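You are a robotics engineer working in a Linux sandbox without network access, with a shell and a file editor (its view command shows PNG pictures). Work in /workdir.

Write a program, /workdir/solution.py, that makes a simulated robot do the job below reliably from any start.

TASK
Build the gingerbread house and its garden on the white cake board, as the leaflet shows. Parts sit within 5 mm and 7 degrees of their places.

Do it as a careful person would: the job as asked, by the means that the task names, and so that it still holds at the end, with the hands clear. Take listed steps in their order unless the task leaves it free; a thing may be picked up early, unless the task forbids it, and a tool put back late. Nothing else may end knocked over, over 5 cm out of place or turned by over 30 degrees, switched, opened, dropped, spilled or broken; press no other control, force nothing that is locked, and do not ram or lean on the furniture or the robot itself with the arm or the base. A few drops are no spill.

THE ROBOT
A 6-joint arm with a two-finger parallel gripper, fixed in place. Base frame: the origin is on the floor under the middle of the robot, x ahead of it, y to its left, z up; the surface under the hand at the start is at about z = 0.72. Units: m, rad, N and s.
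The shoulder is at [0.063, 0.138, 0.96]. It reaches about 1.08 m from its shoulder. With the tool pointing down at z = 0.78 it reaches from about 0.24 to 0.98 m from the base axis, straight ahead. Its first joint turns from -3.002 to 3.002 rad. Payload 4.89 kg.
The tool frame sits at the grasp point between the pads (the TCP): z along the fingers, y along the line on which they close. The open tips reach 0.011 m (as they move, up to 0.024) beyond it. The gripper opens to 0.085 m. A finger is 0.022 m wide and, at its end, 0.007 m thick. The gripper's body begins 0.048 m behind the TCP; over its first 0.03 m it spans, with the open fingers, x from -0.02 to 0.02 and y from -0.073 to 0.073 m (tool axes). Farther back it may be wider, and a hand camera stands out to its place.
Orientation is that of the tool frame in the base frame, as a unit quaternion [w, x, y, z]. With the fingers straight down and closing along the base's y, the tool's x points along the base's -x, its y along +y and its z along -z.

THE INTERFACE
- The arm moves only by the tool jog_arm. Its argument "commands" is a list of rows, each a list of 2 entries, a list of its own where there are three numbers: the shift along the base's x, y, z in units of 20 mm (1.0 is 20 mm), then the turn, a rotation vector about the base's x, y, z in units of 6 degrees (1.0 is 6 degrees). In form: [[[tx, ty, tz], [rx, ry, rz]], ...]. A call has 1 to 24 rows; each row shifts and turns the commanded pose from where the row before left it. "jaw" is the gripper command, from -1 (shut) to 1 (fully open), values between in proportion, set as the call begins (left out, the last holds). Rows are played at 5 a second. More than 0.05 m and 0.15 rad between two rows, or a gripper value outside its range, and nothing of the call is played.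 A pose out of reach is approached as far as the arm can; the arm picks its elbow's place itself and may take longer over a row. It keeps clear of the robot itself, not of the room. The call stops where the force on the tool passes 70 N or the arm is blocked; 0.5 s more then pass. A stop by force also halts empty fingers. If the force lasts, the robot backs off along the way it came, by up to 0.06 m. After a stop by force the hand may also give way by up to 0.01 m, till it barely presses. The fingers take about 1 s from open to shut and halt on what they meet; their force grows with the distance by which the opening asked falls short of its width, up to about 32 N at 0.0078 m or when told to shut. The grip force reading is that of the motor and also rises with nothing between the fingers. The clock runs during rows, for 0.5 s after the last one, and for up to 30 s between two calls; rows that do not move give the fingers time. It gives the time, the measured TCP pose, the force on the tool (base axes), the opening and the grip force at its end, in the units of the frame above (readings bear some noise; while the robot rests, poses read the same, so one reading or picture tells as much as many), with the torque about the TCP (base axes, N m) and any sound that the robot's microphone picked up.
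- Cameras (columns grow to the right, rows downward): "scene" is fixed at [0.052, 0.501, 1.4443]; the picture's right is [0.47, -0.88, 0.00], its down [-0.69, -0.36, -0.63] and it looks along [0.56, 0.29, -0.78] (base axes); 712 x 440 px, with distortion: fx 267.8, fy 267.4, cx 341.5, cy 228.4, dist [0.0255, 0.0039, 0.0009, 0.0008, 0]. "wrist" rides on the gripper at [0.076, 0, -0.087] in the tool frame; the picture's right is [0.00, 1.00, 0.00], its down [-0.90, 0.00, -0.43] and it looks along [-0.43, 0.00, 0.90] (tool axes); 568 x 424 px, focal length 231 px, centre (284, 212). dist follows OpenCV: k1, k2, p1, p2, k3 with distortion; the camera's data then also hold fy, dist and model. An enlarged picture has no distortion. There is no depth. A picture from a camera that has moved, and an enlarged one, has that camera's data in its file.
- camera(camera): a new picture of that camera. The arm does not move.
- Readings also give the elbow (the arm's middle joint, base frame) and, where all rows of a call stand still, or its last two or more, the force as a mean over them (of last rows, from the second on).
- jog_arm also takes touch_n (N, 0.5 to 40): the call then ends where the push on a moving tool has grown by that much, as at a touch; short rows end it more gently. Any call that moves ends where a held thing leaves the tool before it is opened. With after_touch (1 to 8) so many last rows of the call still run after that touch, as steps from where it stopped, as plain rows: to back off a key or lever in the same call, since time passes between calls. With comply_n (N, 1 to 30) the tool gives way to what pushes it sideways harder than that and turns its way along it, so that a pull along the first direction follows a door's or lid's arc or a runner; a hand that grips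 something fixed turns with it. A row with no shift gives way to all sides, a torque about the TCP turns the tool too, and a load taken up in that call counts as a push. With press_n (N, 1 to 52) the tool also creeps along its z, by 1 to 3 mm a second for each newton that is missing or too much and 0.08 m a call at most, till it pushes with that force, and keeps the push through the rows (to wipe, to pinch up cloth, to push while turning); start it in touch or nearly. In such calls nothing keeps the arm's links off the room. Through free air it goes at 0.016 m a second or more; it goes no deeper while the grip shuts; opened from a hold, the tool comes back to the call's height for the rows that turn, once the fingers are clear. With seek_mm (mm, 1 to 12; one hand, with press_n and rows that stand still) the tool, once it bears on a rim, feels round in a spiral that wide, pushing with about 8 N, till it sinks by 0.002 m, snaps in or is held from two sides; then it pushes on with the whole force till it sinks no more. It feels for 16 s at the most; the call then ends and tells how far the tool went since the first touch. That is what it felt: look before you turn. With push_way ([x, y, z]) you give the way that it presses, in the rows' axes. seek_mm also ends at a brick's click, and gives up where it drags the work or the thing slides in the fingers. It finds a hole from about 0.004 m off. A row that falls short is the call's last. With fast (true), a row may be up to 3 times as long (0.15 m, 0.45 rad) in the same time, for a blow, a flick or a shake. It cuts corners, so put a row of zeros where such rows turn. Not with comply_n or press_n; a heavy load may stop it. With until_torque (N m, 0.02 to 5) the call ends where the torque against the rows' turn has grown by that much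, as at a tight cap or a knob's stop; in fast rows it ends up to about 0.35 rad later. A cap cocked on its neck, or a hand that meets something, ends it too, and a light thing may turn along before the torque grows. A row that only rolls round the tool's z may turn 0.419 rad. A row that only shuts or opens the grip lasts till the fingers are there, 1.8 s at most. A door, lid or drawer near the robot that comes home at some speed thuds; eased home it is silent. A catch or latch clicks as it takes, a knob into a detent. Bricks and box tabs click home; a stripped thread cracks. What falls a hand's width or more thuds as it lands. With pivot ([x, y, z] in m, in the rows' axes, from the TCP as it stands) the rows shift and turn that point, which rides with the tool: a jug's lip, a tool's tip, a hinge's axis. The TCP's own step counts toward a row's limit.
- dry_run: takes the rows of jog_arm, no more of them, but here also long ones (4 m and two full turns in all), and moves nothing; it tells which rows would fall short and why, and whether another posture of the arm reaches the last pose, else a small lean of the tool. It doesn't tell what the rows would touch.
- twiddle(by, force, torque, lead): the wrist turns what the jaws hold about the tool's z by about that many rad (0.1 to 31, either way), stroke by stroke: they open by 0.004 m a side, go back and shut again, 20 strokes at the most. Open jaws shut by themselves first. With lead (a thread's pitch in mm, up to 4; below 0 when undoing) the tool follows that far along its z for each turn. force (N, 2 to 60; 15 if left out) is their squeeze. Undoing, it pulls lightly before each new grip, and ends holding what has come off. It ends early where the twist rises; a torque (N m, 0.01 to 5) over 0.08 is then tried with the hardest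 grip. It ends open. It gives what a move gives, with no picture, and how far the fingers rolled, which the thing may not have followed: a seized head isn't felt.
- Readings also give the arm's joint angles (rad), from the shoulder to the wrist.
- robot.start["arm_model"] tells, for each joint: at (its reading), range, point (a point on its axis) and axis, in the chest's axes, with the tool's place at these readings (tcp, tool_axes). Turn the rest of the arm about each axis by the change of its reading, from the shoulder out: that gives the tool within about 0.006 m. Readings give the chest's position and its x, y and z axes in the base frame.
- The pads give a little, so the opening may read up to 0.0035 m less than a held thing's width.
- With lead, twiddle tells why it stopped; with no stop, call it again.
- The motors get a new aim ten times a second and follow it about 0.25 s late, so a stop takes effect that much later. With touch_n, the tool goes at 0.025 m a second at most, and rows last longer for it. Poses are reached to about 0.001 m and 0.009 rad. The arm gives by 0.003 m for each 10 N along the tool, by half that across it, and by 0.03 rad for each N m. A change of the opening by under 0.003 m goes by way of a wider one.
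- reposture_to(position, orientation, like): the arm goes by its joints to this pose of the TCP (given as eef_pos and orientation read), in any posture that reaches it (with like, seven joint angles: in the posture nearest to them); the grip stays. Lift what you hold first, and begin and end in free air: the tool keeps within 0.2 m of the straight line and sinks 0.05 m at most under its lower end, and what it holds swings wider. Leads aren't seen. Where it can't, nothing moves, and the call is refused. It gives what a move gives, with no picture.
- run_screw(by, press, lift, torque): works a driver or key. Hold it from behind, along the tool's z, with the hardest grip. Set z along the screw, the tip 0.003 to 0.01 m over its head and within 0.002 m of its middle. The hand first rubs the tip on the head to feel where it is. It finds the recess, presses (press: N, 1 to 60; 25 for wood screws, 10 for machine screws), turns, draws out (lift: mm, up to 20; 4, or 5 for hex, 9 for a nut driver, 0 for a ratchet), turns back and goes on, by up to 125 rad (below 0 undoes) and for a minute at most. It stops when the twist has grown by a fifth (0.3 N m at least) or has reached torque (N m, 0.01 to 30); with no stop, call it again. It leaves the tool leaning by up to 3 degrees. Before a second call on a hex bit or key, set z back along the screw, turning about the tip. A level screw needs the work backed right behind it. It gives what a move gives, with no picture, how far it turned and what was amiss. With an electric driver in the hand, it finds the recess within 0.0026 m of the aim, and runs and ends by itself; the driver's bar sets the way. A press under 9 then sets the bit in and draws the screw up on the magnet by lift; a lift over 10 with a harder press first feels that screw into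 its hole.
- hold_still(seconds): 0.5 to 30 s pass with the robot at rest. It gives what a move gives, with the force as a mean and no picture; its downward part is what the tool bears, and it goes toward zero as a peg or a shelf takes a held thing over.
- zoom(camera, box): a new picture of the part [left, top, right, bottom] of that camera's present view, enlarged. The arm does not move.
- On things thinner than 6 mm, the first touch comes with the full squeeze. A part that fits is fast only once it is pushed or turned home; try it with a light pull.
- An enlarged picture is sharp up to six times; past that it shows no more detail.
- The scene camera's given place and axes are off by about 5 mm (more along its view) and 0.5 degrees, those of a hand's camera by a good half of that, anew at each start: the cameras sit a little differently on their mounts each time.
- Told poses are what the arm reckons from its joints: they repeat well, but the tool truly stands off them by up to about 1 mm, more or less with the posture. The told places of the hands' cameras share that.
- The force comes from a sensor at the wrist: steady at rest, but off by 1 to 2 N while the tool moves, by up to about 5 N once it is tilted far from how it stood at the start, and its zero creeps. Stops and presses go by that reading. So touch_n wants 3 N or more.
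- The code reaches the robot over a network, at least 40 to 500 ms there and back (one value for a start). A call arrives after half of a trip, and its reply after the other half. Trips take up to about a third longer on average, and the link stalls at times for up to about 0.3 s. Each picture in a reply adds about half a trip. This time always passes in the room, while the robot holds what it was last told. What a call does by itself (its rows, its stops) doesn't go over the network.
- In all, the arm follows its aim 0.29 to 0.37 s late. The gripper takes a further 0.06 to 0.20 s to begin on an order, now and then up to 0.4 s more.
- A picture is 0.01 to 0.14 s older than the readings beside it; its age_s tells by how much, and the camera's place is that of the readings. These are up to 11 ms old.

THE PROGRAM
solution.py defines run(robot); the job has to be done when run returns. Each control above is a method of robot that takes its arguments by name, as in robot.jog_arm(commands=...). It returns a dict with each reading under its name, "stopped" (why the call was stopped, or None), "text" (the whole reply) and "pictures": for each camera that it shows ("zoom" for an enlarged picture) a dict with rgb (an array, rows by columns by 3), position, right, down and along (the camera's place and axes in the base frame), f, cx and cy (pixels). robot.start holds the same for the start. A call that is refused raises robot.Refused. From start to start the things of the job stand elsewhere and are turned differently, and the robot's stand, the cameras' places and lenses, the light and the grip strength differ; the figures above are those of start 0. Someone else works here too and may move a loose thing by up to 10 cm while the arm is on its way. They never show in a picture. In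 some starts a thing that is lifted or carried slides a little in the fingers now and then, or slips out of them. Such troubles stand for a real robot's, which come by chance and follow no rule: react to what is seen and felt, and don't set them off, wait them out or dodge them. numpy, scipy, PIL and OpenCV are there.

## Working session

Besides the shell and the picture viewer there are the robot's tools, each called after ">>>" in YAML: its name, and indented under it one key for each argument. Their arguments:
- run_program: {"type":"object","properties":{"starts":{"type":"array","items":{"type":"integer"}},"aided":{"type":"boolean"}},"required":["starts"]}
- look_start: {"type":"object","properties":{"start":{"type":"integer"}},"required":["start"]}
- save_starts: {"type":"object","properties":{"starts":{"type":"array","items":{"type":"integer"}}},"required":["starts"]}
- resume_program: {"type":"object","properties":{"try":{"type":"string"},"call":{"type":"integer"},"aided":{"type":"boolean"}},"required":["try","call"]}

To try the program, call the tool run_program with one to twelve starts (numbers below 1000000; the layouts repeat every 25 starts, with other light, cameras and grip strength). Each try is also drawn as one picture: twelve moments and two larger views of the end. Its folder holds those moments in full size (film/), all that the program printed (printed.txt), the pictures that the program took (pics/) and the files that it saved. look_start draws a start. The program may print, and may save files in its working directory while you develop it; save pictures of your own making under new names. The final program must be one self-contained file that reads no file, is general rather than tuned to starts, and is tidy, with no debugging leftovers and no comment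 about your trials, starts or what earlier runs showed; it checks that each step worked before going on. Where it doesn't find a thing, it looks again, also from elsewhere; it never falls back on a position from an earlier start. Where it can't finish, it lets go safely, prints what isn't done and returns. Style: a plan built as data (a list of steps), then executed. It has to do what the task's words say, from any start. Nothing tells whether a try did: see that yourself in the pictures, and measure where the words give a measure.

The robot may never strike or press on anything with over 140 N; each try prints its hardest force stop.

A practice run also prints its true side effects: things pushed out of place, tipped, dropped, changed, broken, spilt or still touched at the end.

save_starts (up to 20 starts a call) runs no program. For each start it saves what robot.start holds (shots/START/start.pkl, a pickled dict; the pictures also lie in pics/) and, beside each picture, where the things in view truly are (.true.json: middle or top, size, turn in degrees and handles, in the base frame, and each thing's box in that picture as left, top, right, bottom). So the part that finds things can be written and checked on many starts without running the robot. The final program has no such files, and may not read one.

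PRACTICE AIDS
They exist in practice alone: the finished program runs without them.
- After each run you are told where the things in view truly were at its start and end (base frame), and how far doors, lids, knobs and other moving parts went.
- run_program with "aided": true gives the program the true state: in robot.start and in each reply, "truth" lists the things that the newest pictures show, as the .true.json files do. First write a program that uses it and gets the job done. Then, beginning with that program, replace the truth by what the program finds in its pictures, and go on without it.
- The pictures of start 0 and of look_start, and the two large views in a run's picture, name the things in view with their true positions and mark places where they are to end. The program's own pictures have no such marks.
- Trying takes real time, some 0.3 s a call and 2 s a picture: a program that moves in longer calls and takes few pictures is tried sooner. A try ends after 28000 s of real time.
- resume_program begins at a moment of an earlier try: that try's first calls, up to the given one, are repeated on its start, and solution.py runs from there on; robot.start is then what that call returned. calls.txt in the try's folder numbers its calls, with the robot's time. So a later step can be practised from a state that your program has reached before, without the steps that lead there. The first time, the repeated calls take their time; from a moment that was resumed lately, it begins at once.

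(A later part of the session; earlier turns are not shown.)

```bash
cd /workdir; cat src/a_geometry.py src/b_parts.py src/b_robot.py
```

```text
"""Builds the gingerbread house and its garden on the slotted cake board.

The hand camera finds the board and every part by fitting their known shapes to its pictures.
PLAN lists the leaflet's steps; each is planned against a model of the table, carried out and checked.
"""
from contextlib import suppress
from dataclasses import dataclass
from functools import lru_cache
from itertools import combinations, product

import cv2
import numpy as np
from scipy.ndimage import gaussian_filter1d
from scipy.optimize import least_squares
from scipy.spatial import ConvexHull, cKDTree
from scipy.spatial.transform import Rotation

MM = 0.001
DEG = np.pi / 180
UP = np.array([0.0, 0.0, 1.0])


class Trouble(Exception):
    """A move or a look did not go as it should."""


# ---------------------------------------------------------------- poses (4 x 4 matrices)

def frame(axes=None, origin=(0, 0, 0)):
    pose = np.eye(4)
    if axes is not None:
        pose[:3, :3] = axes
    pose[:3, 3] = origin
    return pose


def shift(x, y, z):
    return frame(origin=(x, y, z))


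def turn(x, y, z):
    return frame(Rotation.from_rotvec([x, y, z]).as_matrix())


def inverse(pose):
    return frame(pose[:3, :3].T, -pose[:3, :3].T @ pose[:3, 3])


def carry(pose, points):
    return np.asarray(points) @ pose[:3, :3].T + pose[:3, 3]


def moved(pose, by):
    return shift(*by) @ pose


def nudged(pose, step):
    """The pose after a shift and a turn (six numbers) in its own axes."""
    return pose @ shift(*step[:3]) @ turn(*step[3:])


def offset(start, end):
    """The step that nudges start to end."""
    between = inverse(start) @ end
    return np.r_[between[:3, 3], Rotation.from_matrix(between[:3, :3]).as_rotvec()]


def unit(vectors):
    return vectors / np.maximum(np.linalg.norm(vectors, axis=-1, keepdims=True), 1e-12)


def angle_between(a, b):
    return float(np.arccos(np.clip(unit(a) @ unit(b), -1, 1)))


def heading(vector):
    return float(np.arctan2(vector[1], vector[0]))


def level(angle):
    return np.array([np.cos(angle), np.sin(angle), 0.0])


def wrapped(angle):
    return (angle + np.pi) % (2 * np.pi) - np.pi


def swing(a, b):
    """The smallest turn that takes direction a to direction b."""
    return turn(*(unit(np.cross(a, b)) * angle_between(a, b)))


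def scattered(points, count):
    """So many of the points, as far from each other as may be."""
    chosen, gaps = [], np.linalg.norm(points - points.mean(0), axis=1)
    for _ in range(min(count, len(points))):
        chosen.append(gaps.argmax())
        reach = np.linalg.norm(points - points[chosen[-1]], axis=1)
        gaps = np.minimum(gaps, reach) if len(chosen) > 1 else reach
    return points[chosen]


# ---------------------------------------------------------------- solids

class Solid:
    """A closed surface through a stack of rings, all of one colour."""

    def __init__(self, rings, colour):
        rings = np.asarray(rings, float) * MM
        axis = unit(rings[-1].mean(0) - rings[0].mean(0))
        if np.cross(rings[0], np.roll(rings[0], -1, 0)).sum(0) @ axis < 0:
            rings = rings[:, ::-1]
        count, around = rings.shape[:2]
        index = np.arange(count * around).reshape(count, around)
        after = np.roll(index, -1, 1)
        self.colour, self.points, self.caps = colour, rings.reshape(-1, 3), (index[0], index[-1])
        self.quads = np.stack([index[:-1], after[:-1], after[1:], index[1:]], -1).reshape(-1, 4)
        corners = self.points[self.quads]
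        sides = unit(np.cross(corners[:, 2] - corners[:, 0], corners[:, 3] - corners[:, 1]))
        self.normals = np.vstack([sides, -axis, axis])
        self.middles = np.vstack([corners.mean(1), rings[0].mean(0), rings[-1].mean(0)])
        faces = np.vstack([np.full(around, len(sides)), index[:-1], np.full(around, len(sides) + 1)])
        along_rings = np.stack([index, after, faces[1:], faces[:-1]], -1)
        across_rings = np.stack([index[1:], index[:-1], index[:-1], np.roll(index[:-1], 1, 1)], -1)
        self.edges = np.vstack([along_rings.reshape(-1, 4), across_rings.reshape(-1, 4)])

    def facing(self, eye):
        return np.einsum("ij,ij->i", self.normals, eye - self.middles) > 0

    def rim(self, eye):
        """The ends of the edges that part the seen side from the hidden one, all in one sense."""
        seen = self.facing(eye)
        left, right = seen[self.edges[:, 2]], seen[self.edges[:, 3]]
        ends = np.where(left[:, None], self.edges[:, :2], self.edges[:, 1::-1])[left != right]
        return self.points[ends[:, 0]], self.points[ends[:, 1]]

    def paint(self, mask, pixels, eye):
        seen = self.facing(eye)
        fixed = np.round(np.clip(pixels - 0.5, -4000, 4000) * 16).astype(np.int32)
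        for quad in self.quads[seen[:-2]]:
            cv2.fillConvexPoly(mask, fixed[quad], 1, shift=4)
        for cap, shown in zip(self.caps, seen[-2:]):
            if shown:
                cv2.fillPoly(mask, [fixed[cap]], 1, shift=4)

    def cloud(self, gap):
        """Points all over the surface, about gap apart."""
        def ticks(length):
            return np.linspace(0, 1, int(length / gap) + 2)

        points = []
        for a, b, c, d in self.points[self.quads]:
            s, t = ticks(np.linalg.norm(b - a))[:, None, None], ticks(np.linalg.norm(d - a))[None, :, None]
            points.append(((a + s * (b - a)) * (1 - t) + (d + s * (c - d)) * t).reshape(-1, 3))
        flat = np.argsort(abs(self.normals[-1]))[:2]
        for cap in self.caps:
            ring = self.points[cap]
            low, high = ring.min(0), ring.max(0)
            grid = np.stack(np.meshgrid(*[np.arange(a, b + 1e-9, gap) for a, b in zip(low, high)]), -1).reshape(-1, 3)
            contour = (ring[:, flat] / MM).astype(np.float32)
            points.append(grid[[cv2.pointPolygonTest(contour, tuple(p[flat] / MM), False) >= 0 for p in grid]])
        points = np.vstack(points)
        return points[np.unique(np.round(points / (0.6 * gap)), axis=0, return_index=True)[1]]


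def inset(outline, by):
    """A polygon drawn in by so much on every side."""
    along = unit(np.roll(outline, -1, 0) - outline)
    inward = along[:, ::-1] * [-1, 1] * np.sign(cv2.contourArea(outline.astype(np.float32), True))
    before = np.roll(inward, 1, 0)
    return outline + by * (inward + before) / np.maximum(1 + (inward * before).sum(1), 0.6)[:, None]


def slab(outline, low, high, colour, bevel=0.0):
    """An outline in x and y, from z = low to high (mm)."""
    outline = np.asarray(outline, float)
    layers = [(bevel, low), (0, low + bevel), (0, high - bevel), (bevel, high)] if bevel else [(0, low), (0, high)]
    return Solid([np.c_[inset(outline, by), np.full(len(outline), z)] for by, z in layers], colour)


def upright(half_outline, thickness, colour, bevel=0.5):
    """A symmetric outline in x and z, given by its right half from the bottom up, so thick in y (mm)."""
    outline = list(half_outline) + [(-x, z) for x, z in reversed(half_outline) if x]
    flat = slab(outline, -thickness / 2, thickness / 2, colour, bevel)
    return Solid(flat.points.reshape(-1, len(outline), 3)[..., [0, 2, 1]] / MM, colour)


def circle(radius, at=(0, 0), corners=24):
    angles = np.arange(corners) * 2 * np.pi / corners
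    return np.c_[np.cos(angles), np.sin(angles)] * radius + at


def rectangle(length, width, at=(0, 0), corner=0.0):
    signs = np.array([(1, 1), (-1, 1), (-1, -1), (1, -1)])
    middles = signs * (length / 2 - corner, width / 2 - corner) + at
    if not corner:
        return middles
    arcs = np.tile(circle(corner, corners=16), (2, 1))
    return np.vstack([middle + arcs[4 * k:4 * k + 5] for k, middle in enumerate(middles)])


def lathe(profile, colour, at=(0, 0)):
    """A round solid from (radius, z) pairs (mm)."""
    return Solid([np.c_[circle(radius, at), np.full(24, z)] for radius, z in profile], colour)


# ---------------------------------------------------------------- the kit (mm)

BOARD_THICK, TRAY_THICK, RAIL_HIGH = 18 * MM, 9 * MM, 9 * MM
SLOT_DEEP, SLOT_WIDE, WELL_DEEP = 14, 6.65, 5
PITCH = 40 * DEG
RIDGE = 105 - SLOT_DEEP

SLOTS = ([rectangle(100.7, SLOT_WIDE, (0, y)) for y in (-8, 78)]
         + [rectangle(SLOT_WIDE, 70.7, (x, 35)) for x in (-47, 47)]
         + [rectangle(26.7, SLOT_WIDE, (x, -30)) for x in (-106, 106)]
         + [rectangle(60.7, SLOT_WIDE, (x, -92)) for x in (-85, 85)])
HOLES = [circle(2.96, (x, 75), 12) for x in (-112, 112)]
WELLS = [circle(9.77, (x, y), 16) for x in (-22, 22) for y in (-50, -88)]
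BOARD_EDGE = rectangle(280, 220, corner=20)
TRAY_EDGE = rectangle(260, 280, corner=16)
RACK_GROOVES, MAT_GROOVES = [(236, 0, y) for y in (-110, -45, 30, 105)], [(144, -46, 105)]     # length, x, y


def rails(grooves):
    return [slab(rectangle(length, 6, (x, y + side)), 0, RAIL_HIGH / MM, None)
            for length, x, y in grooves for side in (-6.75, 6.75)]


def down_the_middle(grooves, gap):
    """Points along grooves, in metres."""
    return np.array([(x + along, y, 0) for length, x, y in grooves for along in np.arange(15 - length / 2, length / 2 - 14, gap)]) * MM


@dataclass(eq=False)
class Shape:
    """A kind of thing. Its origin is the middle of its underside; boards have theirs on top."""
    name: str
    solids: list
    flat: bool = False      # a biscuit that stands in a slot
    round: bool = False     # the same all round its z

    def __post_init__(self):
        self.colour = self.solids[0].colour
        self.corners = np.vstack([solid.points for solid in self.solids])
        self.high = self.corners[:, 2].max()
        self.middle = (self.corners.min(0) + self.corners.max(0)) / 2
        self.body = (self.solids[0].points.min(0) + self.solids[0].points.max(0)) / 2
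        self.radius = np.linalg.norm(self.corners - self.middle, axis=1).max()
        self.clouds = [solid.cloud(3 * MM if np.ptp(solid.points, axis=0).max() < 0.25 else 0.03) for solid in self.solids]
        self.cloud = np.vstack(self.clouds)
        self.sketch = scattered(self.cloud, 120)


def biscuit(name, colour, half_outline):
    return Shape(name, [upright(half_outline, 6, colour)], flat=True)


def gumdrop(colour):
    profile = [(7.8, 0), (8.9, 1.3), (8.9, 12.5), (7.7, 15.9), (5.8, 18.7), (0.5, 20)]
    return Shape(colour + " gumdrop", [lathe(profile, colour)], round=True)


GABLE = biscuit("gable", "brown", [(50, 0), (50, 38.2), (57.9, 44.8), (69.2, 58.3), (63.7, 63.1), (57.5, 56.7),
                                    (0, 105)])
WALL = biscuit("wall", "brown", [(35, 0), (35, 14), (39, 14), (39, 60)])
FENCE = biscuit("fence", "brown", [(30, 0), (30, 37.1), (22.5, 44), (15, 37.1), (7.5, 44), (0, 37.1)])
FOOT = biscuit("tree foot", "green", [(13, 0), (13, 20.5), (24.7, 20.5), (12.7, 38.5), (19.7, 38.5), (9.7, 55.5),
                                      (13.5, 55.5), (8, 67), (3.4, 67), (3.4, 43.2)])
TIP = biscuit("tree tip", "green", [(0, 29.3), (3.4, 29.3), (3.4, 0), (13, 0), (13, 6.2), (25, 6.2), (12.7, 24.5),
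                                    (19.7, 24.5), (9.8, 41.5), (14.7, 41.5), (5.8, 59.5), (8.7, 59.5), (0, 75)])
ROOF = Shape("roof", [slab(rectangle(74, 120), 0, 6, "brown", 0.6),
                      lathe([(9, 6), (9, 17), (7.5, 19)], "red")])
CHIMNEY = Shape("chimney", [upright([(0, 12.8), (16.9, 0), (16.9, 39)], 22.3, "brown", 0.3),
                            slab(rectangle(33.9, 22.4), 39, 43.2, "white", 0.6)])
BALL, BALL_AT = 11.5, 60.5
LOLLIPOP = Shape("lollipop", [lathe([(BALL * np.sin(a), BALL_AT - BALL * np.cos(a))
                                     for a in np.linspace(0.2, 3.1, 13)], "pink"),
                              lathe([(2, 0), (2.5, 0.5), (2.5, 49.4)], "white")], round=True)
GUMDROPS = {colour: gumdrop(colour) for colour in ("red", "yellow", "orange", "purple")}
KIT = {GABLE: 2, WALL: 2, ROOF: 2, CHIMNEY: 1, LOLLIPOP: 2, FOOT: 2, TIP: 2, FENCE: 2, **dict.fromkeys(GUMDROPS.values(), 1)}

BOARD = Shape("cake board", [slab(BOARD_EDGE, -BOARD_THICK / MM, 0, "white")])
RACK = Shape("cream board", [slab(TRAY_EDGE, -TRAY_THICK / MM, 0, "white")] + rails(RACK_GROOVES))
MAT = Shape("pink board", [slab(TRAY_EDGE, -TRAY_THICK / MM, 0, "mat")] + rails(MAT_GROOVES)
            + [lathe([(8.5, 0), (8.5, 16)], None, (x, 105)) for x in (58, 111)])
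GROOVES = {RACK: RACK_GROOVES, MAT: MAT_GROOVES}
LEAFLET = Shape("leaflet", [upright([(210, 0), (210, 297)], 4, "white", 0)])
LEAFLET_LEAN = 26 * DEG

# The ways in which each part can rest: how it is tipped from upright, and the angle after which a turn repeats it.
ON_FACE, ON_SIDE, ON_HEAD = turn(np.pi / 2, 0, 0), turn(0, np.pi / 2, 0), turn(np.pi, 0, 0)
RESTS = {shape: [(np.eye(4), np.pi), (ON_FACE, 2 * np.pi)] for shape in (GABLE, WALL, FOOT, TIP, FENCE)}
RESTS[ROOF] = [(np.eye(4), np.pi)]
RESTS[CHIMNEY] = [(np.eye(4), np.pi), (ON_FACE, 2 * np.pi), (ON_SIDE, 2 * np.pi), (ON_HEAD, np.pi)]
RESTS[LOLLIPOP] = [(turn(0, np.arccos((BALL - 2.5) / BALL_AT), 0), 2 * np.pi)]
RESTS.update({shape: [(np.eye(4), 0), (ON_SIDE, 2 * np.pi)] for shape in GUMDROPS.values()})


def resting(shape, tipped):
    """The pose of a shape that lies so on z = 0, with the middle of its coloured body over the origin."""
    middle = carry(tipped, shape.body)
    return shift(-middle[0], -middle[1], -carry(tipped, shape.corners)[:, 2].min()) @ tipped


def spins(shape):
    """The turns that leave a shape as it was."""
    return [turn(0, 0, angle) for angle in np.arange(0, 360, 15 if shape.round else 180) * DEG]


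# ---------------------------------------------------------------- the robot's shape

CAMERA = frame(Rotation.from_matrix(np.array([[0, -0.9026, -0.4305], [1, 0, 0], [0, -0.4305, 0.9026]])).as_matrix(),
               (0.0765, 0, -0.0866))
WIDE_FOCAL, WIDE_SIZE = 231.1, np.array([568, 424])
POINT_DOWN = frame(np.diag([-1.0, 1.0, -1.0]))
FULL_OPENING = 85 * MM


def tip_reach(opening):
    """How far the fingertips stand beyond the TCP; they swing forward as they shut."""
    return np.sqrt((57.5 * MM) ** 2 - (opening / 2 - 5.5 * MM) ** 2) - 33 * MM


@lru_cache(maxsize=64)
def gripper_balls(opening):
    """Balls (x, y, z, radius in the tool's frame) that fill out the fingers, their links and the palm."""
    half, tip = opening / 2 / MM, tip_reach(opening) / MM
    lever = 0.8 * (1 - opening / FULL_OPENING)
    pivot, knuckle = (half + 7.7, tip - 44.5), (half + 25.7, tip - 51)
    crank = (30.6 + 31.7 * np.cos(lever - 0.12), -83.5 + 31.7 * np.sin(lever - 0.12))
    links = [((half + 3.75, tip - 3.75), (half + 3.75, tip - 34), 11, 3.75),
             ((half + 10.5, tip - 15), (half + 11, tip - 42), 8, 3.75),
             (pivot, knuckle, 15, 6), (pivot, (13.2, -77.5), 19.5, 6.5), (knuckle, crank, 15, 6),
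             (crank, (30.6, -83.5), 15, 7), ((28, -78), (0, -78), 30, 12)]
    balls = []
    for start, end, wide, radius in links:
        for y, z in np.linspace(start, end, int(np.linalg.norm(np.subtract(end, start)) / radius / 1.2) + 2):
            for x in np.linspace(radius - wide, wide - radius, int((wide - radius) / radius / 0.65) + 2):
                balls += [(x, y, z, radius), (x, -y, z, radius)]
    return np.array(balls) * MM


@lru_cache(maxsize=64)
def hand_balls(opening):
    """The gripper's balls, with the fingertips' corners, the camera and the wrist."""
    corners = [(x * 11 * MM, y * (opening / 2 + out), tip_reach(opening), 0)
               for x in (-1, 1) for y in (-1, 1) for out in (0, 7 * MM)]
    body = [(83, 0, -100, 33), (52, 0, -112, 24), (0, 0, -102, 43), (0, 0, -130, 43), (0, 0, -165, 48),
            (0, 0, -205, 50), (0, 0, -245, 55), (0, 0, -275, 50)]
    return np.vstack([gripper_balls(opening), corners, np.array(body) * MM])


AXIS, SHOULDER_HIGH = np.array([0.06, 0.0, 0.0]), 0.96
UPPER_ARM, FOREARM, SIDEWAYS, WRIST, HAND = 0.425, 0.392, 0.134, 0.1, 0.2421
JOINT_RANGE = np.array([(-2.9, 2.9), (-1.6, 1.9), (0.25, 2.6), (-1.05, 4.6), (0.5, 2.64), (-2.93, 2.93)])


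def skeleton(joints):
    """The tool's pose at six joint angles, and the chain of joints from the shoulder to the hand."""
    base, shoulder, elbow, pitch, yaw, roll = joints
    ahead, side = level(base), level(base + np.pi / 2)
    chain = [AXIS + SHOULDER_HIGH * UP]
    for length, lean in ((UPPER_ARM, shoulder), (FOREARM, shoulder + elbow)):
        chain.append(chain[-1] + length * (np.sin(lean) * ahead + np.cos(lean) * UP))
    droop = shoulder + elbow - pitch
    link = np.cos(droop) * ahead - np.sin(droop) * UP
    chain += [chain[-1] + SIDEWAYS * side, chain[-1] + SIDEWAYS * side + WRIST * link]
    z = np.cos(yaw) * side + np.sin(yaw) * np.cross(side, link)
    x = -np.cos(roll) * link - np.sin(roll) * np.cross(z, link)
    return frame(np.column_stack([x, np.cross(z, x), z]), chain[-1] + HAND * z), np.array(chain)


def joints_for(tool):
    """The six joint angles that reach a pose with the elbow up, or None."""
    x, z = tool[:3, 0], tool[:3, 2]
    hub = tool[:3, 3] - HAND * z - AXIS - SHOULDER_HIGH * UP
    out = np.hypot(*hub[:2])
    if out < 2 * SIDEWAYS:
        return None
    base = heading(hub) - np.arcsin(SIDEWAYS / out)
    ahead, side = level(base), level(base + np.pi / 2)
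    link = unit(np.cross(z, side))
    far, high = (hub - WRIST * link) @ ahead, hub[2] - WRIST * link[2]
    elbow = np.arccos(np.clip((far ** 2 + high ** 2 - UPPER_ARM ** 2 - FOREARM ** 2) / (2 * UPPER_ARM * FOREARM), -1, 1))
    shoulder = np.arctan2(far, high) - np.arctan2(FOREARM * np.sin(elbow), UPPER_ARM + FOREARM * np.cos(elbow))
    joints = np.array([base, shoulder, elbow, shoulder + elbow - np.arctan2(-link[2], link @ ahead),
                       np.arccos(np.clip(z @ side, -1, 1)), np.arctan2(np.cross(x, link) @ z, -link @ x)])
    return joints if ((joints > JOINT_RANGE[:, 0]) & (joints < JOINT_RANGE[:, 1])).all() else None
```

```bash
cd /workdir; cat src/c_vision.py src/d_arm.py
```

```text
# ---------------------------------------------------------------- pictures

# Where each material lies in the plane of log(red / green), log(blue / green), with the cake board at 0, 0.
TINTS = {
    "brown": [(0.27, -0.21), (0.62, -0.21), (1.15, -0.6), (1.0, -1.1), (0.66, -0.93)],
    "green": [(-0.1, -0.22), (-0.5, -0.1), (-1.4, -0.6), (-0.8, -1.4), (0.0, -0.8)],
    "red": [(0.72, 0.04), (2.6, 0.35), (2.6, -0.9), (1.2, -0.5), (0.72, -0.22)],
    "pink": [(0.56, 0.07), (1.6, 0.22), (1.6, 0.9), (0.5, 0.33)],
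    "purple": [(0.05, 0.3), (0.38, 0.28), (1.3, 1.0), (0.5, 1.7)],
    "orange": [(0.45, -0.8), (0.68, -0.72), (1.3, -1.1), (1.3, -2.6), (0.55, -2.6)],
    "yellow": [(0.0, -0.7), (0.3, -0.75), (0.44, -0.95), (0.54, -2.6), (0.0, -2.6)],
    "mat": [(0.12, 0.14), (0.12, -0.05), (0.35, -0.19), (0.55, -0.15), (0.52, 0.2)],
}
TINT_STEP, TINT_CELLS = 0.01, 600


def tint_table(polygon):
    """How far inside the polygon each tint lies; below 0 outside."""
    inside = np.zeros((TINT_CELLS, TINT_CELLS), np.uint8)
    cv2.fillPoly(inside, [np.round(np.array(polygon) / TINT_STEP + TINT_CELLS / 2).astype(np.int32)], 1)
    depth = cv2.distanceTransform(inside, cv2.DIST_L2, 3) - cv2.distanceTransform(1 - inside, cv2.DIST_L2, 3)
    return depth * TINT_STEP


TINT_TABLES = {name: tint_table(polygon) for name, polygon in TINTS.items()}


def tint_of(rgb):
    logs = np.log(np.maximum(rgb, 0) + 3)
    return logs[..., [0, 2]] - logs[..., 1:2]


def softly(values, width):
    return 0.5 + 0.5 * np.tanh(values / width)


class Lens:
    """What has been learnt about the hand camera: its told mount on the tool, its true seat on that, its white."""

    def __init__(self):
        self.mount, self.seat, self.sightings = CAMERA, np.eye(4), 0
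        self.white = np.array([-0.1, 0.1])

    def note_mount(self, mount):
        self.sightings += 1
        self.mount = nudged(self.mount, offset(self.mount, mount) / self.sightings)

    def kinship(self, rgb, colour):
        """How far inside a material's range of tints each colour lies."""
        cells = np.clip((tint_of(rgb) - self.white) / TINT_STEP + TINT_CELLS / 2 + 0.5, 0, TINT_CELLS - 1).astype(int)
        return TINT_TABLES[colour][cells[..., 1], cells[..., 0]]


class View:
    """One picture of the hand camera."""

    def __init__(self, picture, lens, opening):
        self.lens, self.f, self.centre = lens, picture["f"], np.array([picture["cx"], picture["cy"]])
        axes = np.column_stack([picture[name] for name in ("right", "down", "along")])
        self.told = frame(Rotation.from_matrix(axes).as_matrix(), picture["position"])
        self.rgb = picture["rgb"].astype(np.float32)
        self.size = np.array(self.rgb.shape[1::-1])
        self.hand = self.hand_mask(opening)

    @property
    def pose(self):
        return self.told @ self.lens.seat

    @property
    def tool(self):
        return self.told @ inverse(self.lens.mount)

    def pixels(self, seen):
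        return self.centre + self.f * seen[..., :2] / np.maximum(seen[..., 2:], 5 * MM)

    def project(self, points):
        return self.pixels(carry(inverse(self.pose), points))

    def scale(self, point):
        """Pixels to the metre at that point."""
        return self.f / max(carry(inverse(self.pose), point)[2], 0.02)

    def rays(self, pixels):
        return np.concatenate([(pixels - self.centre) / self.f, np.ones(np.shape(pixels)[:-1] + (1,))], -1) @ self.pose[:3, :3].T

    def on_plane(self, pixels, z):
        rays, eye = self.rays(pixels), self.pose[:3, 3]
        return eye + rays * (z - eye[2]) / np.minimum(rays[..., 2:], -0.02)

    def blank(self):
        return np.zeros(self.rgb.shape[:2], np.uint8)

    def hand_mask(self, opening):
        mask = self.blank()
        balls = gripper_balls(opening)
        seen = carry(inverse(self.lens.mount @ self.lens.seat), balls[:, :3])
        angles = np.arange(8) * np.pi / 4
        for middle, radius in zip(seen, balls[:, 3] * 1.15 + 0.7 * MM):
            if middle[2] > radius + 10 * MM:
                side = unit(np.cross(middle, [0, 1, 0]))
                ring = np.outer(np.cos(angles), side) + np.outer(np.sin(angles), unit(np.cross(middle, side)))
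                cv2.fillConvexPoly(mask, np.clip(self.pixels(middle + radius * ring), -4000, 4000).astype(np.int32), 1)
        return mask

    def read(self, image, pixels, outside=0):
        """The image's values at a grid of pixel places."""
        places = (pixels - 0.5).astype(np.float32)
        return cv2.remap(image, places[..., 0], places[..., 1], cv2.INTER_LINEAR, borderValue=outside)

    def at(self, mask, pixels, outside=1):
        inside = ((pixels >= 0) & (pixels < self.size)).all(-1)
        cells = np.clip(pixels, 0, self.size - 1).astype(int)
        return np.where(inside, mask[cells[..., 1], cells[..., 0]], outside)

    def holds(self, point):
        return carry(inverse(self.pose), point)[2] > 0.03 and self.at(self.blank(), self.project(point)) == 0

    def shows(self, colour, scale):
        """How surely each pixel has that colour, bridging lines of icing. Pale, white and dark are matters of degree."""
        smooth = cv2.GaussianBlur(self.rgb, (0, 0), max(0.7, 0.4 * MM * scale))
        if colour == "pale":
            return np.clip(1 + (tint_of(smooth)[..., 1] - self.lens.white[1]) / 0.8, 0, 1).astype(np.float32)
        if colour == "white":
            light = np.log(smooth[..., 1] + smooth[..., 2] + 10)
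            return 0.5 + 0.6 * (light - np.median(light[self.hand == 0]))
        bridge = np.ones((2 * int((7 if colour == "dark" else 2.5) * MM * scale) + 3,) * 2, np.uint8)
        if colour == "dark":
            light = np.log(smooth.mean(2) + 5)
            return np.clip(cv2.morphologyEx(light, cv2.MORPH_BLACKHAT, bridge) / 0.5, 0, 1)
        likeness = softly(self.lens.kinship(smooth, colour), 0.055).astype(np.float32)
        if colour == "brown":
            likeness *= np.clip((tint_of(smooth)[..., 0] - self.lens.white[0]) / 0.55, 0, 1.1) ** 1.5
        return cv2.morphologyEx(likeness, cv2.MORPH_CLOSE, bridge) if colour in ("brown", "green") else likeness

    def silhouette(self, solids, pose, mask=None):
        mask = self.blank() if mask is None else mask
        local = inverse(self.pose) @ pose
        for solid in solids:
            seen = carry(local, solid.points)
            if seen[:, 2].min() > 10 * MM:
                solid.paint(mask, self.pixels(seen), inverse(local)[:3, 3])
        return mask


# ---------------------------------------------------------------- fitting shapes to pictures

@dataclass
class Marks:
    """Points of a shape's outline, and where a picture has that outline."""
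    view: View
    points: np.ndarray
    normals: np.ndarray
    found: np.ndarray
    weights: np.ndarray

    def errors(self, pose):
        return ((self.view.project(carry(pose, self.points)) - self.found) * self.normals).sum(1)


def spread(view, pose, starts, ends, gap=5.0):
    """Points along edges, a few pixels apart, with their pixels and the edges' normals in the picture."""
    run = view.project(carry(pose, ends)) - view.project(carry(pose, starts))
    length = np.minimum(np.linalg.norm(run, axis=1), 2000)
    counts = np.where(length > 0.7, np.maximum(length // gap, 1), 0).astype(int)
    edge = np.repeat(np.arange(len(counts)), counts)
    share = (np.arange(len(edge)) - (np.cumsum(counts) - counts)[edge] + 0.5) / counts[edge]
    points = starts[edge] + share[:, None] * (ends - starts)[edge]
    return points, view.project(carry(pose, points)), unit(run[edge][:, ::-1] * [-1, 1])


def find_edges(view, points, pixels, normals, reach, judge):
    """Along each normal, the sharpest step that judge(inside, outside) takes for the one sought."""
    if not len(points):
        return Marks(view, points, normals, pixels, np.zeros(0))
    side = 5
    steps = 0.5 * np.arange(-int(2 * reach) - 2 * side, int(2 * reach) + 2 * side + 1)
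    places = pixels[:, None] + normals[:, None] * steps[None, :, None]
    across = normals[:, None, ::-1] * [-1, 1]
    profile = sum(view.read(view.rgb, places + k * across) for k in (-1.0, 0.0, 1.0)) / 3
    smooth = gaussian_filter1d(profile, 1.6, axis=1)
    trust = judge(smooth[:, :-2 * side], smooth[:, 2 * side:])
    slope = np.linalg.norm(gaussian_filter1d(profile, 1.6, axis=1, order=1), axis=2)[:, side:-side]
    steps = steps[side:-side]
    peaks = (slope >= np.roll(slope, 1, 1)) & (slope > np.roll(slope, -1, 1)) & (abs(steps) <= reach)
    contrast = slope / (smooth[:, side:-side].mean(2) + 10)
    score = peaks * trust * np.sqrt(contrast) * (1 - 0.5 * (steps / (reach + side)) ** 2)
    row, best = np.arange(len(points)), np.clip(score.argmax(1), 1, len(steps) - 2)
    before, top, after = slope[row, best - 1], slope[row, best], slope[row, best + 1]
    place = steps[best] + 0.25 * np.clip((before - after) / np.minimum(before - 2 * top + after, -1e-6), -1, 1)
    weights = (score[row, best] > 0) * trust[row, best] * np.clip(contrast[row, best] / 0.015, 0, 1)
    return Marks(view, points, normals, pixels + normals * place[:, None], weights * (weights > 0.15))


def colour_judge(lens, colour):
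    """A measure of whether an edge has that colour inside and another outside."""
    def judge(inside, outside):
        if colour == "white":
            greyer = np.linalg.norm(tint_of(outside) - lens.white, axis=-1) - np.linalg.norm(tint_of(inside) - lens.white, axis=-1)
            return np.maximum(np.clip(greyer / 0.12, 0, 1), darker_inside(outside, inside))
        within, without = lens.kinship(inside, colour), lens.kinship(outside, colour)
        apart = (np.minimum(within, 0.07) - without) / 0.1
        if colour == "brown":
            apart = np.maximum(apart, (tint_of(inside) - tint_of(outside))[..., 0] / 0.15 - 0.3)
        return np.clip(apart, 0, 1) * softly(within + 0.08, 0.04)
    return judge


def darker_inside(inside, outside):
    return np.clip((np.log((outside.mean(-1) + 5) / (inside.mean(-1) + 5)) - 0.03) / 0.1, 0, 1)


def unhidden(view, hidden, pixels, normals):
    margin = ((pixels > 4) & (pixels < view.size - 4)).all(1)
    return margin & ~np.any([view.at(hidden, pixels + k * normals) for k in (-3, 0, 3)], 0)


def outline_marks(view, solids, pose, reach, hidden, floor=-np.inf):
    """Marks on the outlines of solids, but for what is hidden or lower than floor."""
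    eye, marks = carry(inverse(pose), view.pose[:3, 3]), []
    whole, trimmings = view.silhouette(solids, pose), view.silhouette(solids[1:], pose)
    for solid in (solid for solid in solids if solid.colour):
        points, pixels, normals = spread(view, pose, *solid.rim(eye))
        own = trimmings if solid.colour == "red" and len(solids) > 1 else whole
        keep = unhidden(view, hidden, pixels, normals) & (view.at(own, pixels + 2 * normals) == 0)
        keep &= carry(pose, points)[:, 2] > floor
        if solid is solids[0]:
            keep &= view.at(trimmings, pixels - 2 * normals) == 0
        marks.append(find_edges(view, points[keep], pixels[keep], normals[keep], reach,
                                colour_judge(view.lens, solid.colour)))
    return marks


def board_marks(view, pose, reach, hidden):
    """Marks on the rims of the cake board's slots, holes and wells."""
    rims = [np.c_[rim, np.zeros(len(rim))] * MM for rim in SLOTS + HOLES + WELLS]
    points, pixels, normals = spread(view, pose, np.vstack(rims), np.vstack([np.roll(rim, -1, 0) for rim in rims]))
    keep = unhidden(view, hidden, pixels, normals)
    return [find_edges(view, points[keep], pixels[keep], normals[keep], reach, darker_inside)]


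@dataclass
class Fit:
    pose: np.ndarray
    share: float        # of the outline that should show, how much was found in place
    count: int          # outline points found in place
    doubt: np.ndarray   # what the pictures leave open, as slack is given

    def good(self, share=0.5, count=15):
        return self.share >= share and self.count >= count


def fit(pose, views, marker, slack, reaches, about):
    """Moves a pose till the marks of marker(view, pose, reach in pixels) lie on its outline.

    slack says how far it is likely to be off, in shifts and turns in the axes of about; reaches (m) narrow the search.
    """
    start, step, weight = pose, np.zeros(6), 1 / np.asarray(slack, float) ** 2
    axes, marks, normal = about[:3, :3], [], np.diag(weight)
    scales = {view: view.scale(about[:3, 3]) for view in views}
    for reach in reaches:
        marks = [m for view in views for m in marker(view, pose, float(np.clip(reach * scales[view], 2, 45)))]
        for _ in range(4):
            normal, pull = np.diag(weight), -weight * step
            for m in marks:
                camera, world = m.view.pose, carry(pose, m.points)
                seen = carry(inverse(camera), world)
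                slope = np.c_[m.normals, -(m.normals * seen[:, :2]).sum(1) / seen[:, 2]] * m.view.f / seen[:, 2:]
                slope = slope @ camera[:3, :3].T
                rows = np.c_[slope @ axes, np.cross(world - carry(about, step[:3]), slope) @ axes]
                errors, width = m.errors(pose), max(0.7, reach * scales[m.view] / 3)
                trust = m.weights / (1 + (errors / width) ** 2) ** 2 / (4 + width ** 2)
                normal = normal + rows.T @ (rows * trust[:, None])
                pull = pull - rows.T @ (errors * trust)
            step = step + np.linalg.solve(normal, pull)
            pose = nudged(about, step) @ inverse(about) @ start
    close = [(m.weights > 0) & (abs(m.errors(pose)) < max(1.2, 0.45 * MM * scales[m.view])) for m in marks]
    close = np.concatenate(close + [np.zeros(0, bool)])
    return Fit(pose, close.sum() / max(len(close), 1), int(close.sum()), np.sqrt(np.diag(np.linalg.inv(normal))))


def slack_of(shifts, turns):
    """Six slacks from millimetres and degrees."""
    return np.r_[np.broadcast_to(shifts, 3) * MM, np.broadcast_to(turns, 3) * DEG]


def fit_shape(shape, pose, views, slack, reaches, hidden=None, floor=-np.inf, about=None):
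    def marker(view, trial, reach):
        return outline_marks(view, shape.solids, trial, reach, hidden[view] if hidden else view.hand, floor)
    about = frame(origin=carry(pose, shape.middle)) if about is None else about
    return fit(pose, views, marker, slack, np.array(reaches) * MM, about)


def fit_board(pose, views, slack, reaches, hidden=None):
    def marker(view, trial, reach):
        return board_marks(view, trial, reach, hidden[view] if hidden else view.hand)
    return fit(pose, views, marker, slack, np.array(reaches) * MM, pose)


# ---------------------------------------------------------------- moving

def step_between(start, end):
    """The shift and the turn from one pose to another, in the base's axes."""
    return np.r_[end[:3, 3] - start[:3, 3], Rotation.from_matrix(end[:3, :3] @ start[:3, :3].T).as_rotvec()]


def stepped(pose, step):
    return frame(turn(*step[3:])[:3, :3] @ pose[:3, :3], pose[:3, 3] + step[:3])


def line(start, end, stride=0.04, twist=0.12):
    """Poses on the straight way, the start left out."""
    step = step_between(start, end)
    count = int(max(np.linalg.norm(step[:3]) / stride, np.linalg.norm(step[3:]) / twist) * 0.999) + 1
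    return [stepped(start, step * k / count) for k in range(1, count + 1)]


def sweep(start, end, stride=0.04, twist=0.12):
    """Poses on the way that turns all joints evenly, the start left out."""
    first, last = joints_for(start), joints_for(end)
    if first is None or last is None:
        return line(start, end, stride, twist)
    count = len(line(start, end, stride, twist))
    while True:
        poses = [skeleton(joints)[0] for joints in np.linspace(first, last, count + 1)]
        steps = np.array([step_between(a, b) for a, b in zip(poses, poses[1:])])
        over = max(np.linalg.norm(steps[:, :3], axis=1).max() / stride, np.linalg.norm(steps[:, 3:], axis=1).max() / twist)
        if over <= 1:
            return poses[1:]
        count = int(count * over) + 1


class Arm:
    """The robot, with the pose that it was last told to take (aim) and its last readings."""

    def __init__(self, robot):
        self.robot, self.lens = robot, Lens()
        self.note(robot.start)
        self.aim = self.pose

    def note(self, reply):
        w, x, y, z = reply["orientation"]
        self.pose = frame(Rotation.from_quat([x, y, z, w]).as_matrix(), reply["eef_pos"])
        self.opening, self.squeeze, self.reply = reply["opening"], reply["finger_force"], reply
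        self.force, self.stopped = np.array(reply.get("mean force", reply["contact_force"])), reply["stopped"]

    def follow(self, poses, **options):
        """Goes through the poses; returns why it stopped short, or None."""
        for first in range(0, len(poses), 24):
            way = [self.aim] + poses[first:first + 24]
            steps = [step_between(a, b) for a, b in zip(way, way[1:])]
            rows = [[(step[:3] / 0.02).tolist(), (step[3:] / (6 * DEG)).tolist()] for step in steps]
            self.note(self.robot.jog_arm(commands=rows, **options))
            if self.stopped:
                self.aim = self.nearest_on(way) if "row's line" in self.stopped else self.pose
                return self.stopped
            self.aim = way[-1]
        return None

    def nearest_on(self, way):
        poses = [pose for a, b in zip(way, way[1:]) for pose in [a] + line(a, b, 0.1 * MM)]
        return min(poses, key=lambda pose: np.linalg.norm(pose[:3, 3] - self.pose[:3, 3]))

    def go(self, pose, stride=0.04, twist=0.12, **options):
        return self.follow(line(self.aim, pose, stride, twist), **options)

    def trim(self):
        """At rest in free air: takes up a part of what lies between the aim and the measured pose."""
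        self.aim = stepped(self.aim, 0.3 * step_between(self.aim, self.pose))

    def grip(self, opening):
        self.follow([self.aim], jaw=jaw_for(opening))

    def picture(self, points=None, margin=1.15):
        """A picture, enlarged so that it just holds those points."""
        if points is None:
            picture = self.robot.camera(camera="wrist")["pictures"]["wrist"]
        else:
            seen = carry(inverse(self.pose @ self.lens.mount @ self.lens.seat), points)
            pixels = np.clip(WIDE_SIZE / 2 + WIDE_FOCAL * seen[:, :2] / np.maximum(seen[:, 2:], 0.01), 0, WIDE_SIZE)
            half = WIDE_SIZE / 2 * np.clip((np.ptp(pixels, axis=0) / WIDE_SIZE).max() * margin, 1 / 6, 0.999)
            middle = np.clip((pixels.min(0) + pixels.max(0)) / 2, half + 0.01, WIDE_SIZE - half - 0.01)
            picture = self.robot.zoom(camera="wrist", box=np.r_[middle - half, middle + half].tolist())["pictures"]["zoom"]
        view = View(picture, self.lens, self.opening)
        self.lens.note_mount(inverse(self.pose) @ view.told)
        self.pose = view.tool
        return view


def jaw_for(opening):
    return float(np.clip(2 * opening / FULL_OPENING - 1, -1, 1))


def looking(target, distance, bearing, dip):
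    """The tool's pose at which the camera looks at a point, along that bearing and so far below the horizon."""
    along = np.cos(dip) * level(bearing) - np.sin(dip) * UP
    right = level(bearing + np.pi / 2)
    return frame(np.column_stack([right, np.cross(along, right), along]), target - distance * along) @ inverse(CAMERA)
```

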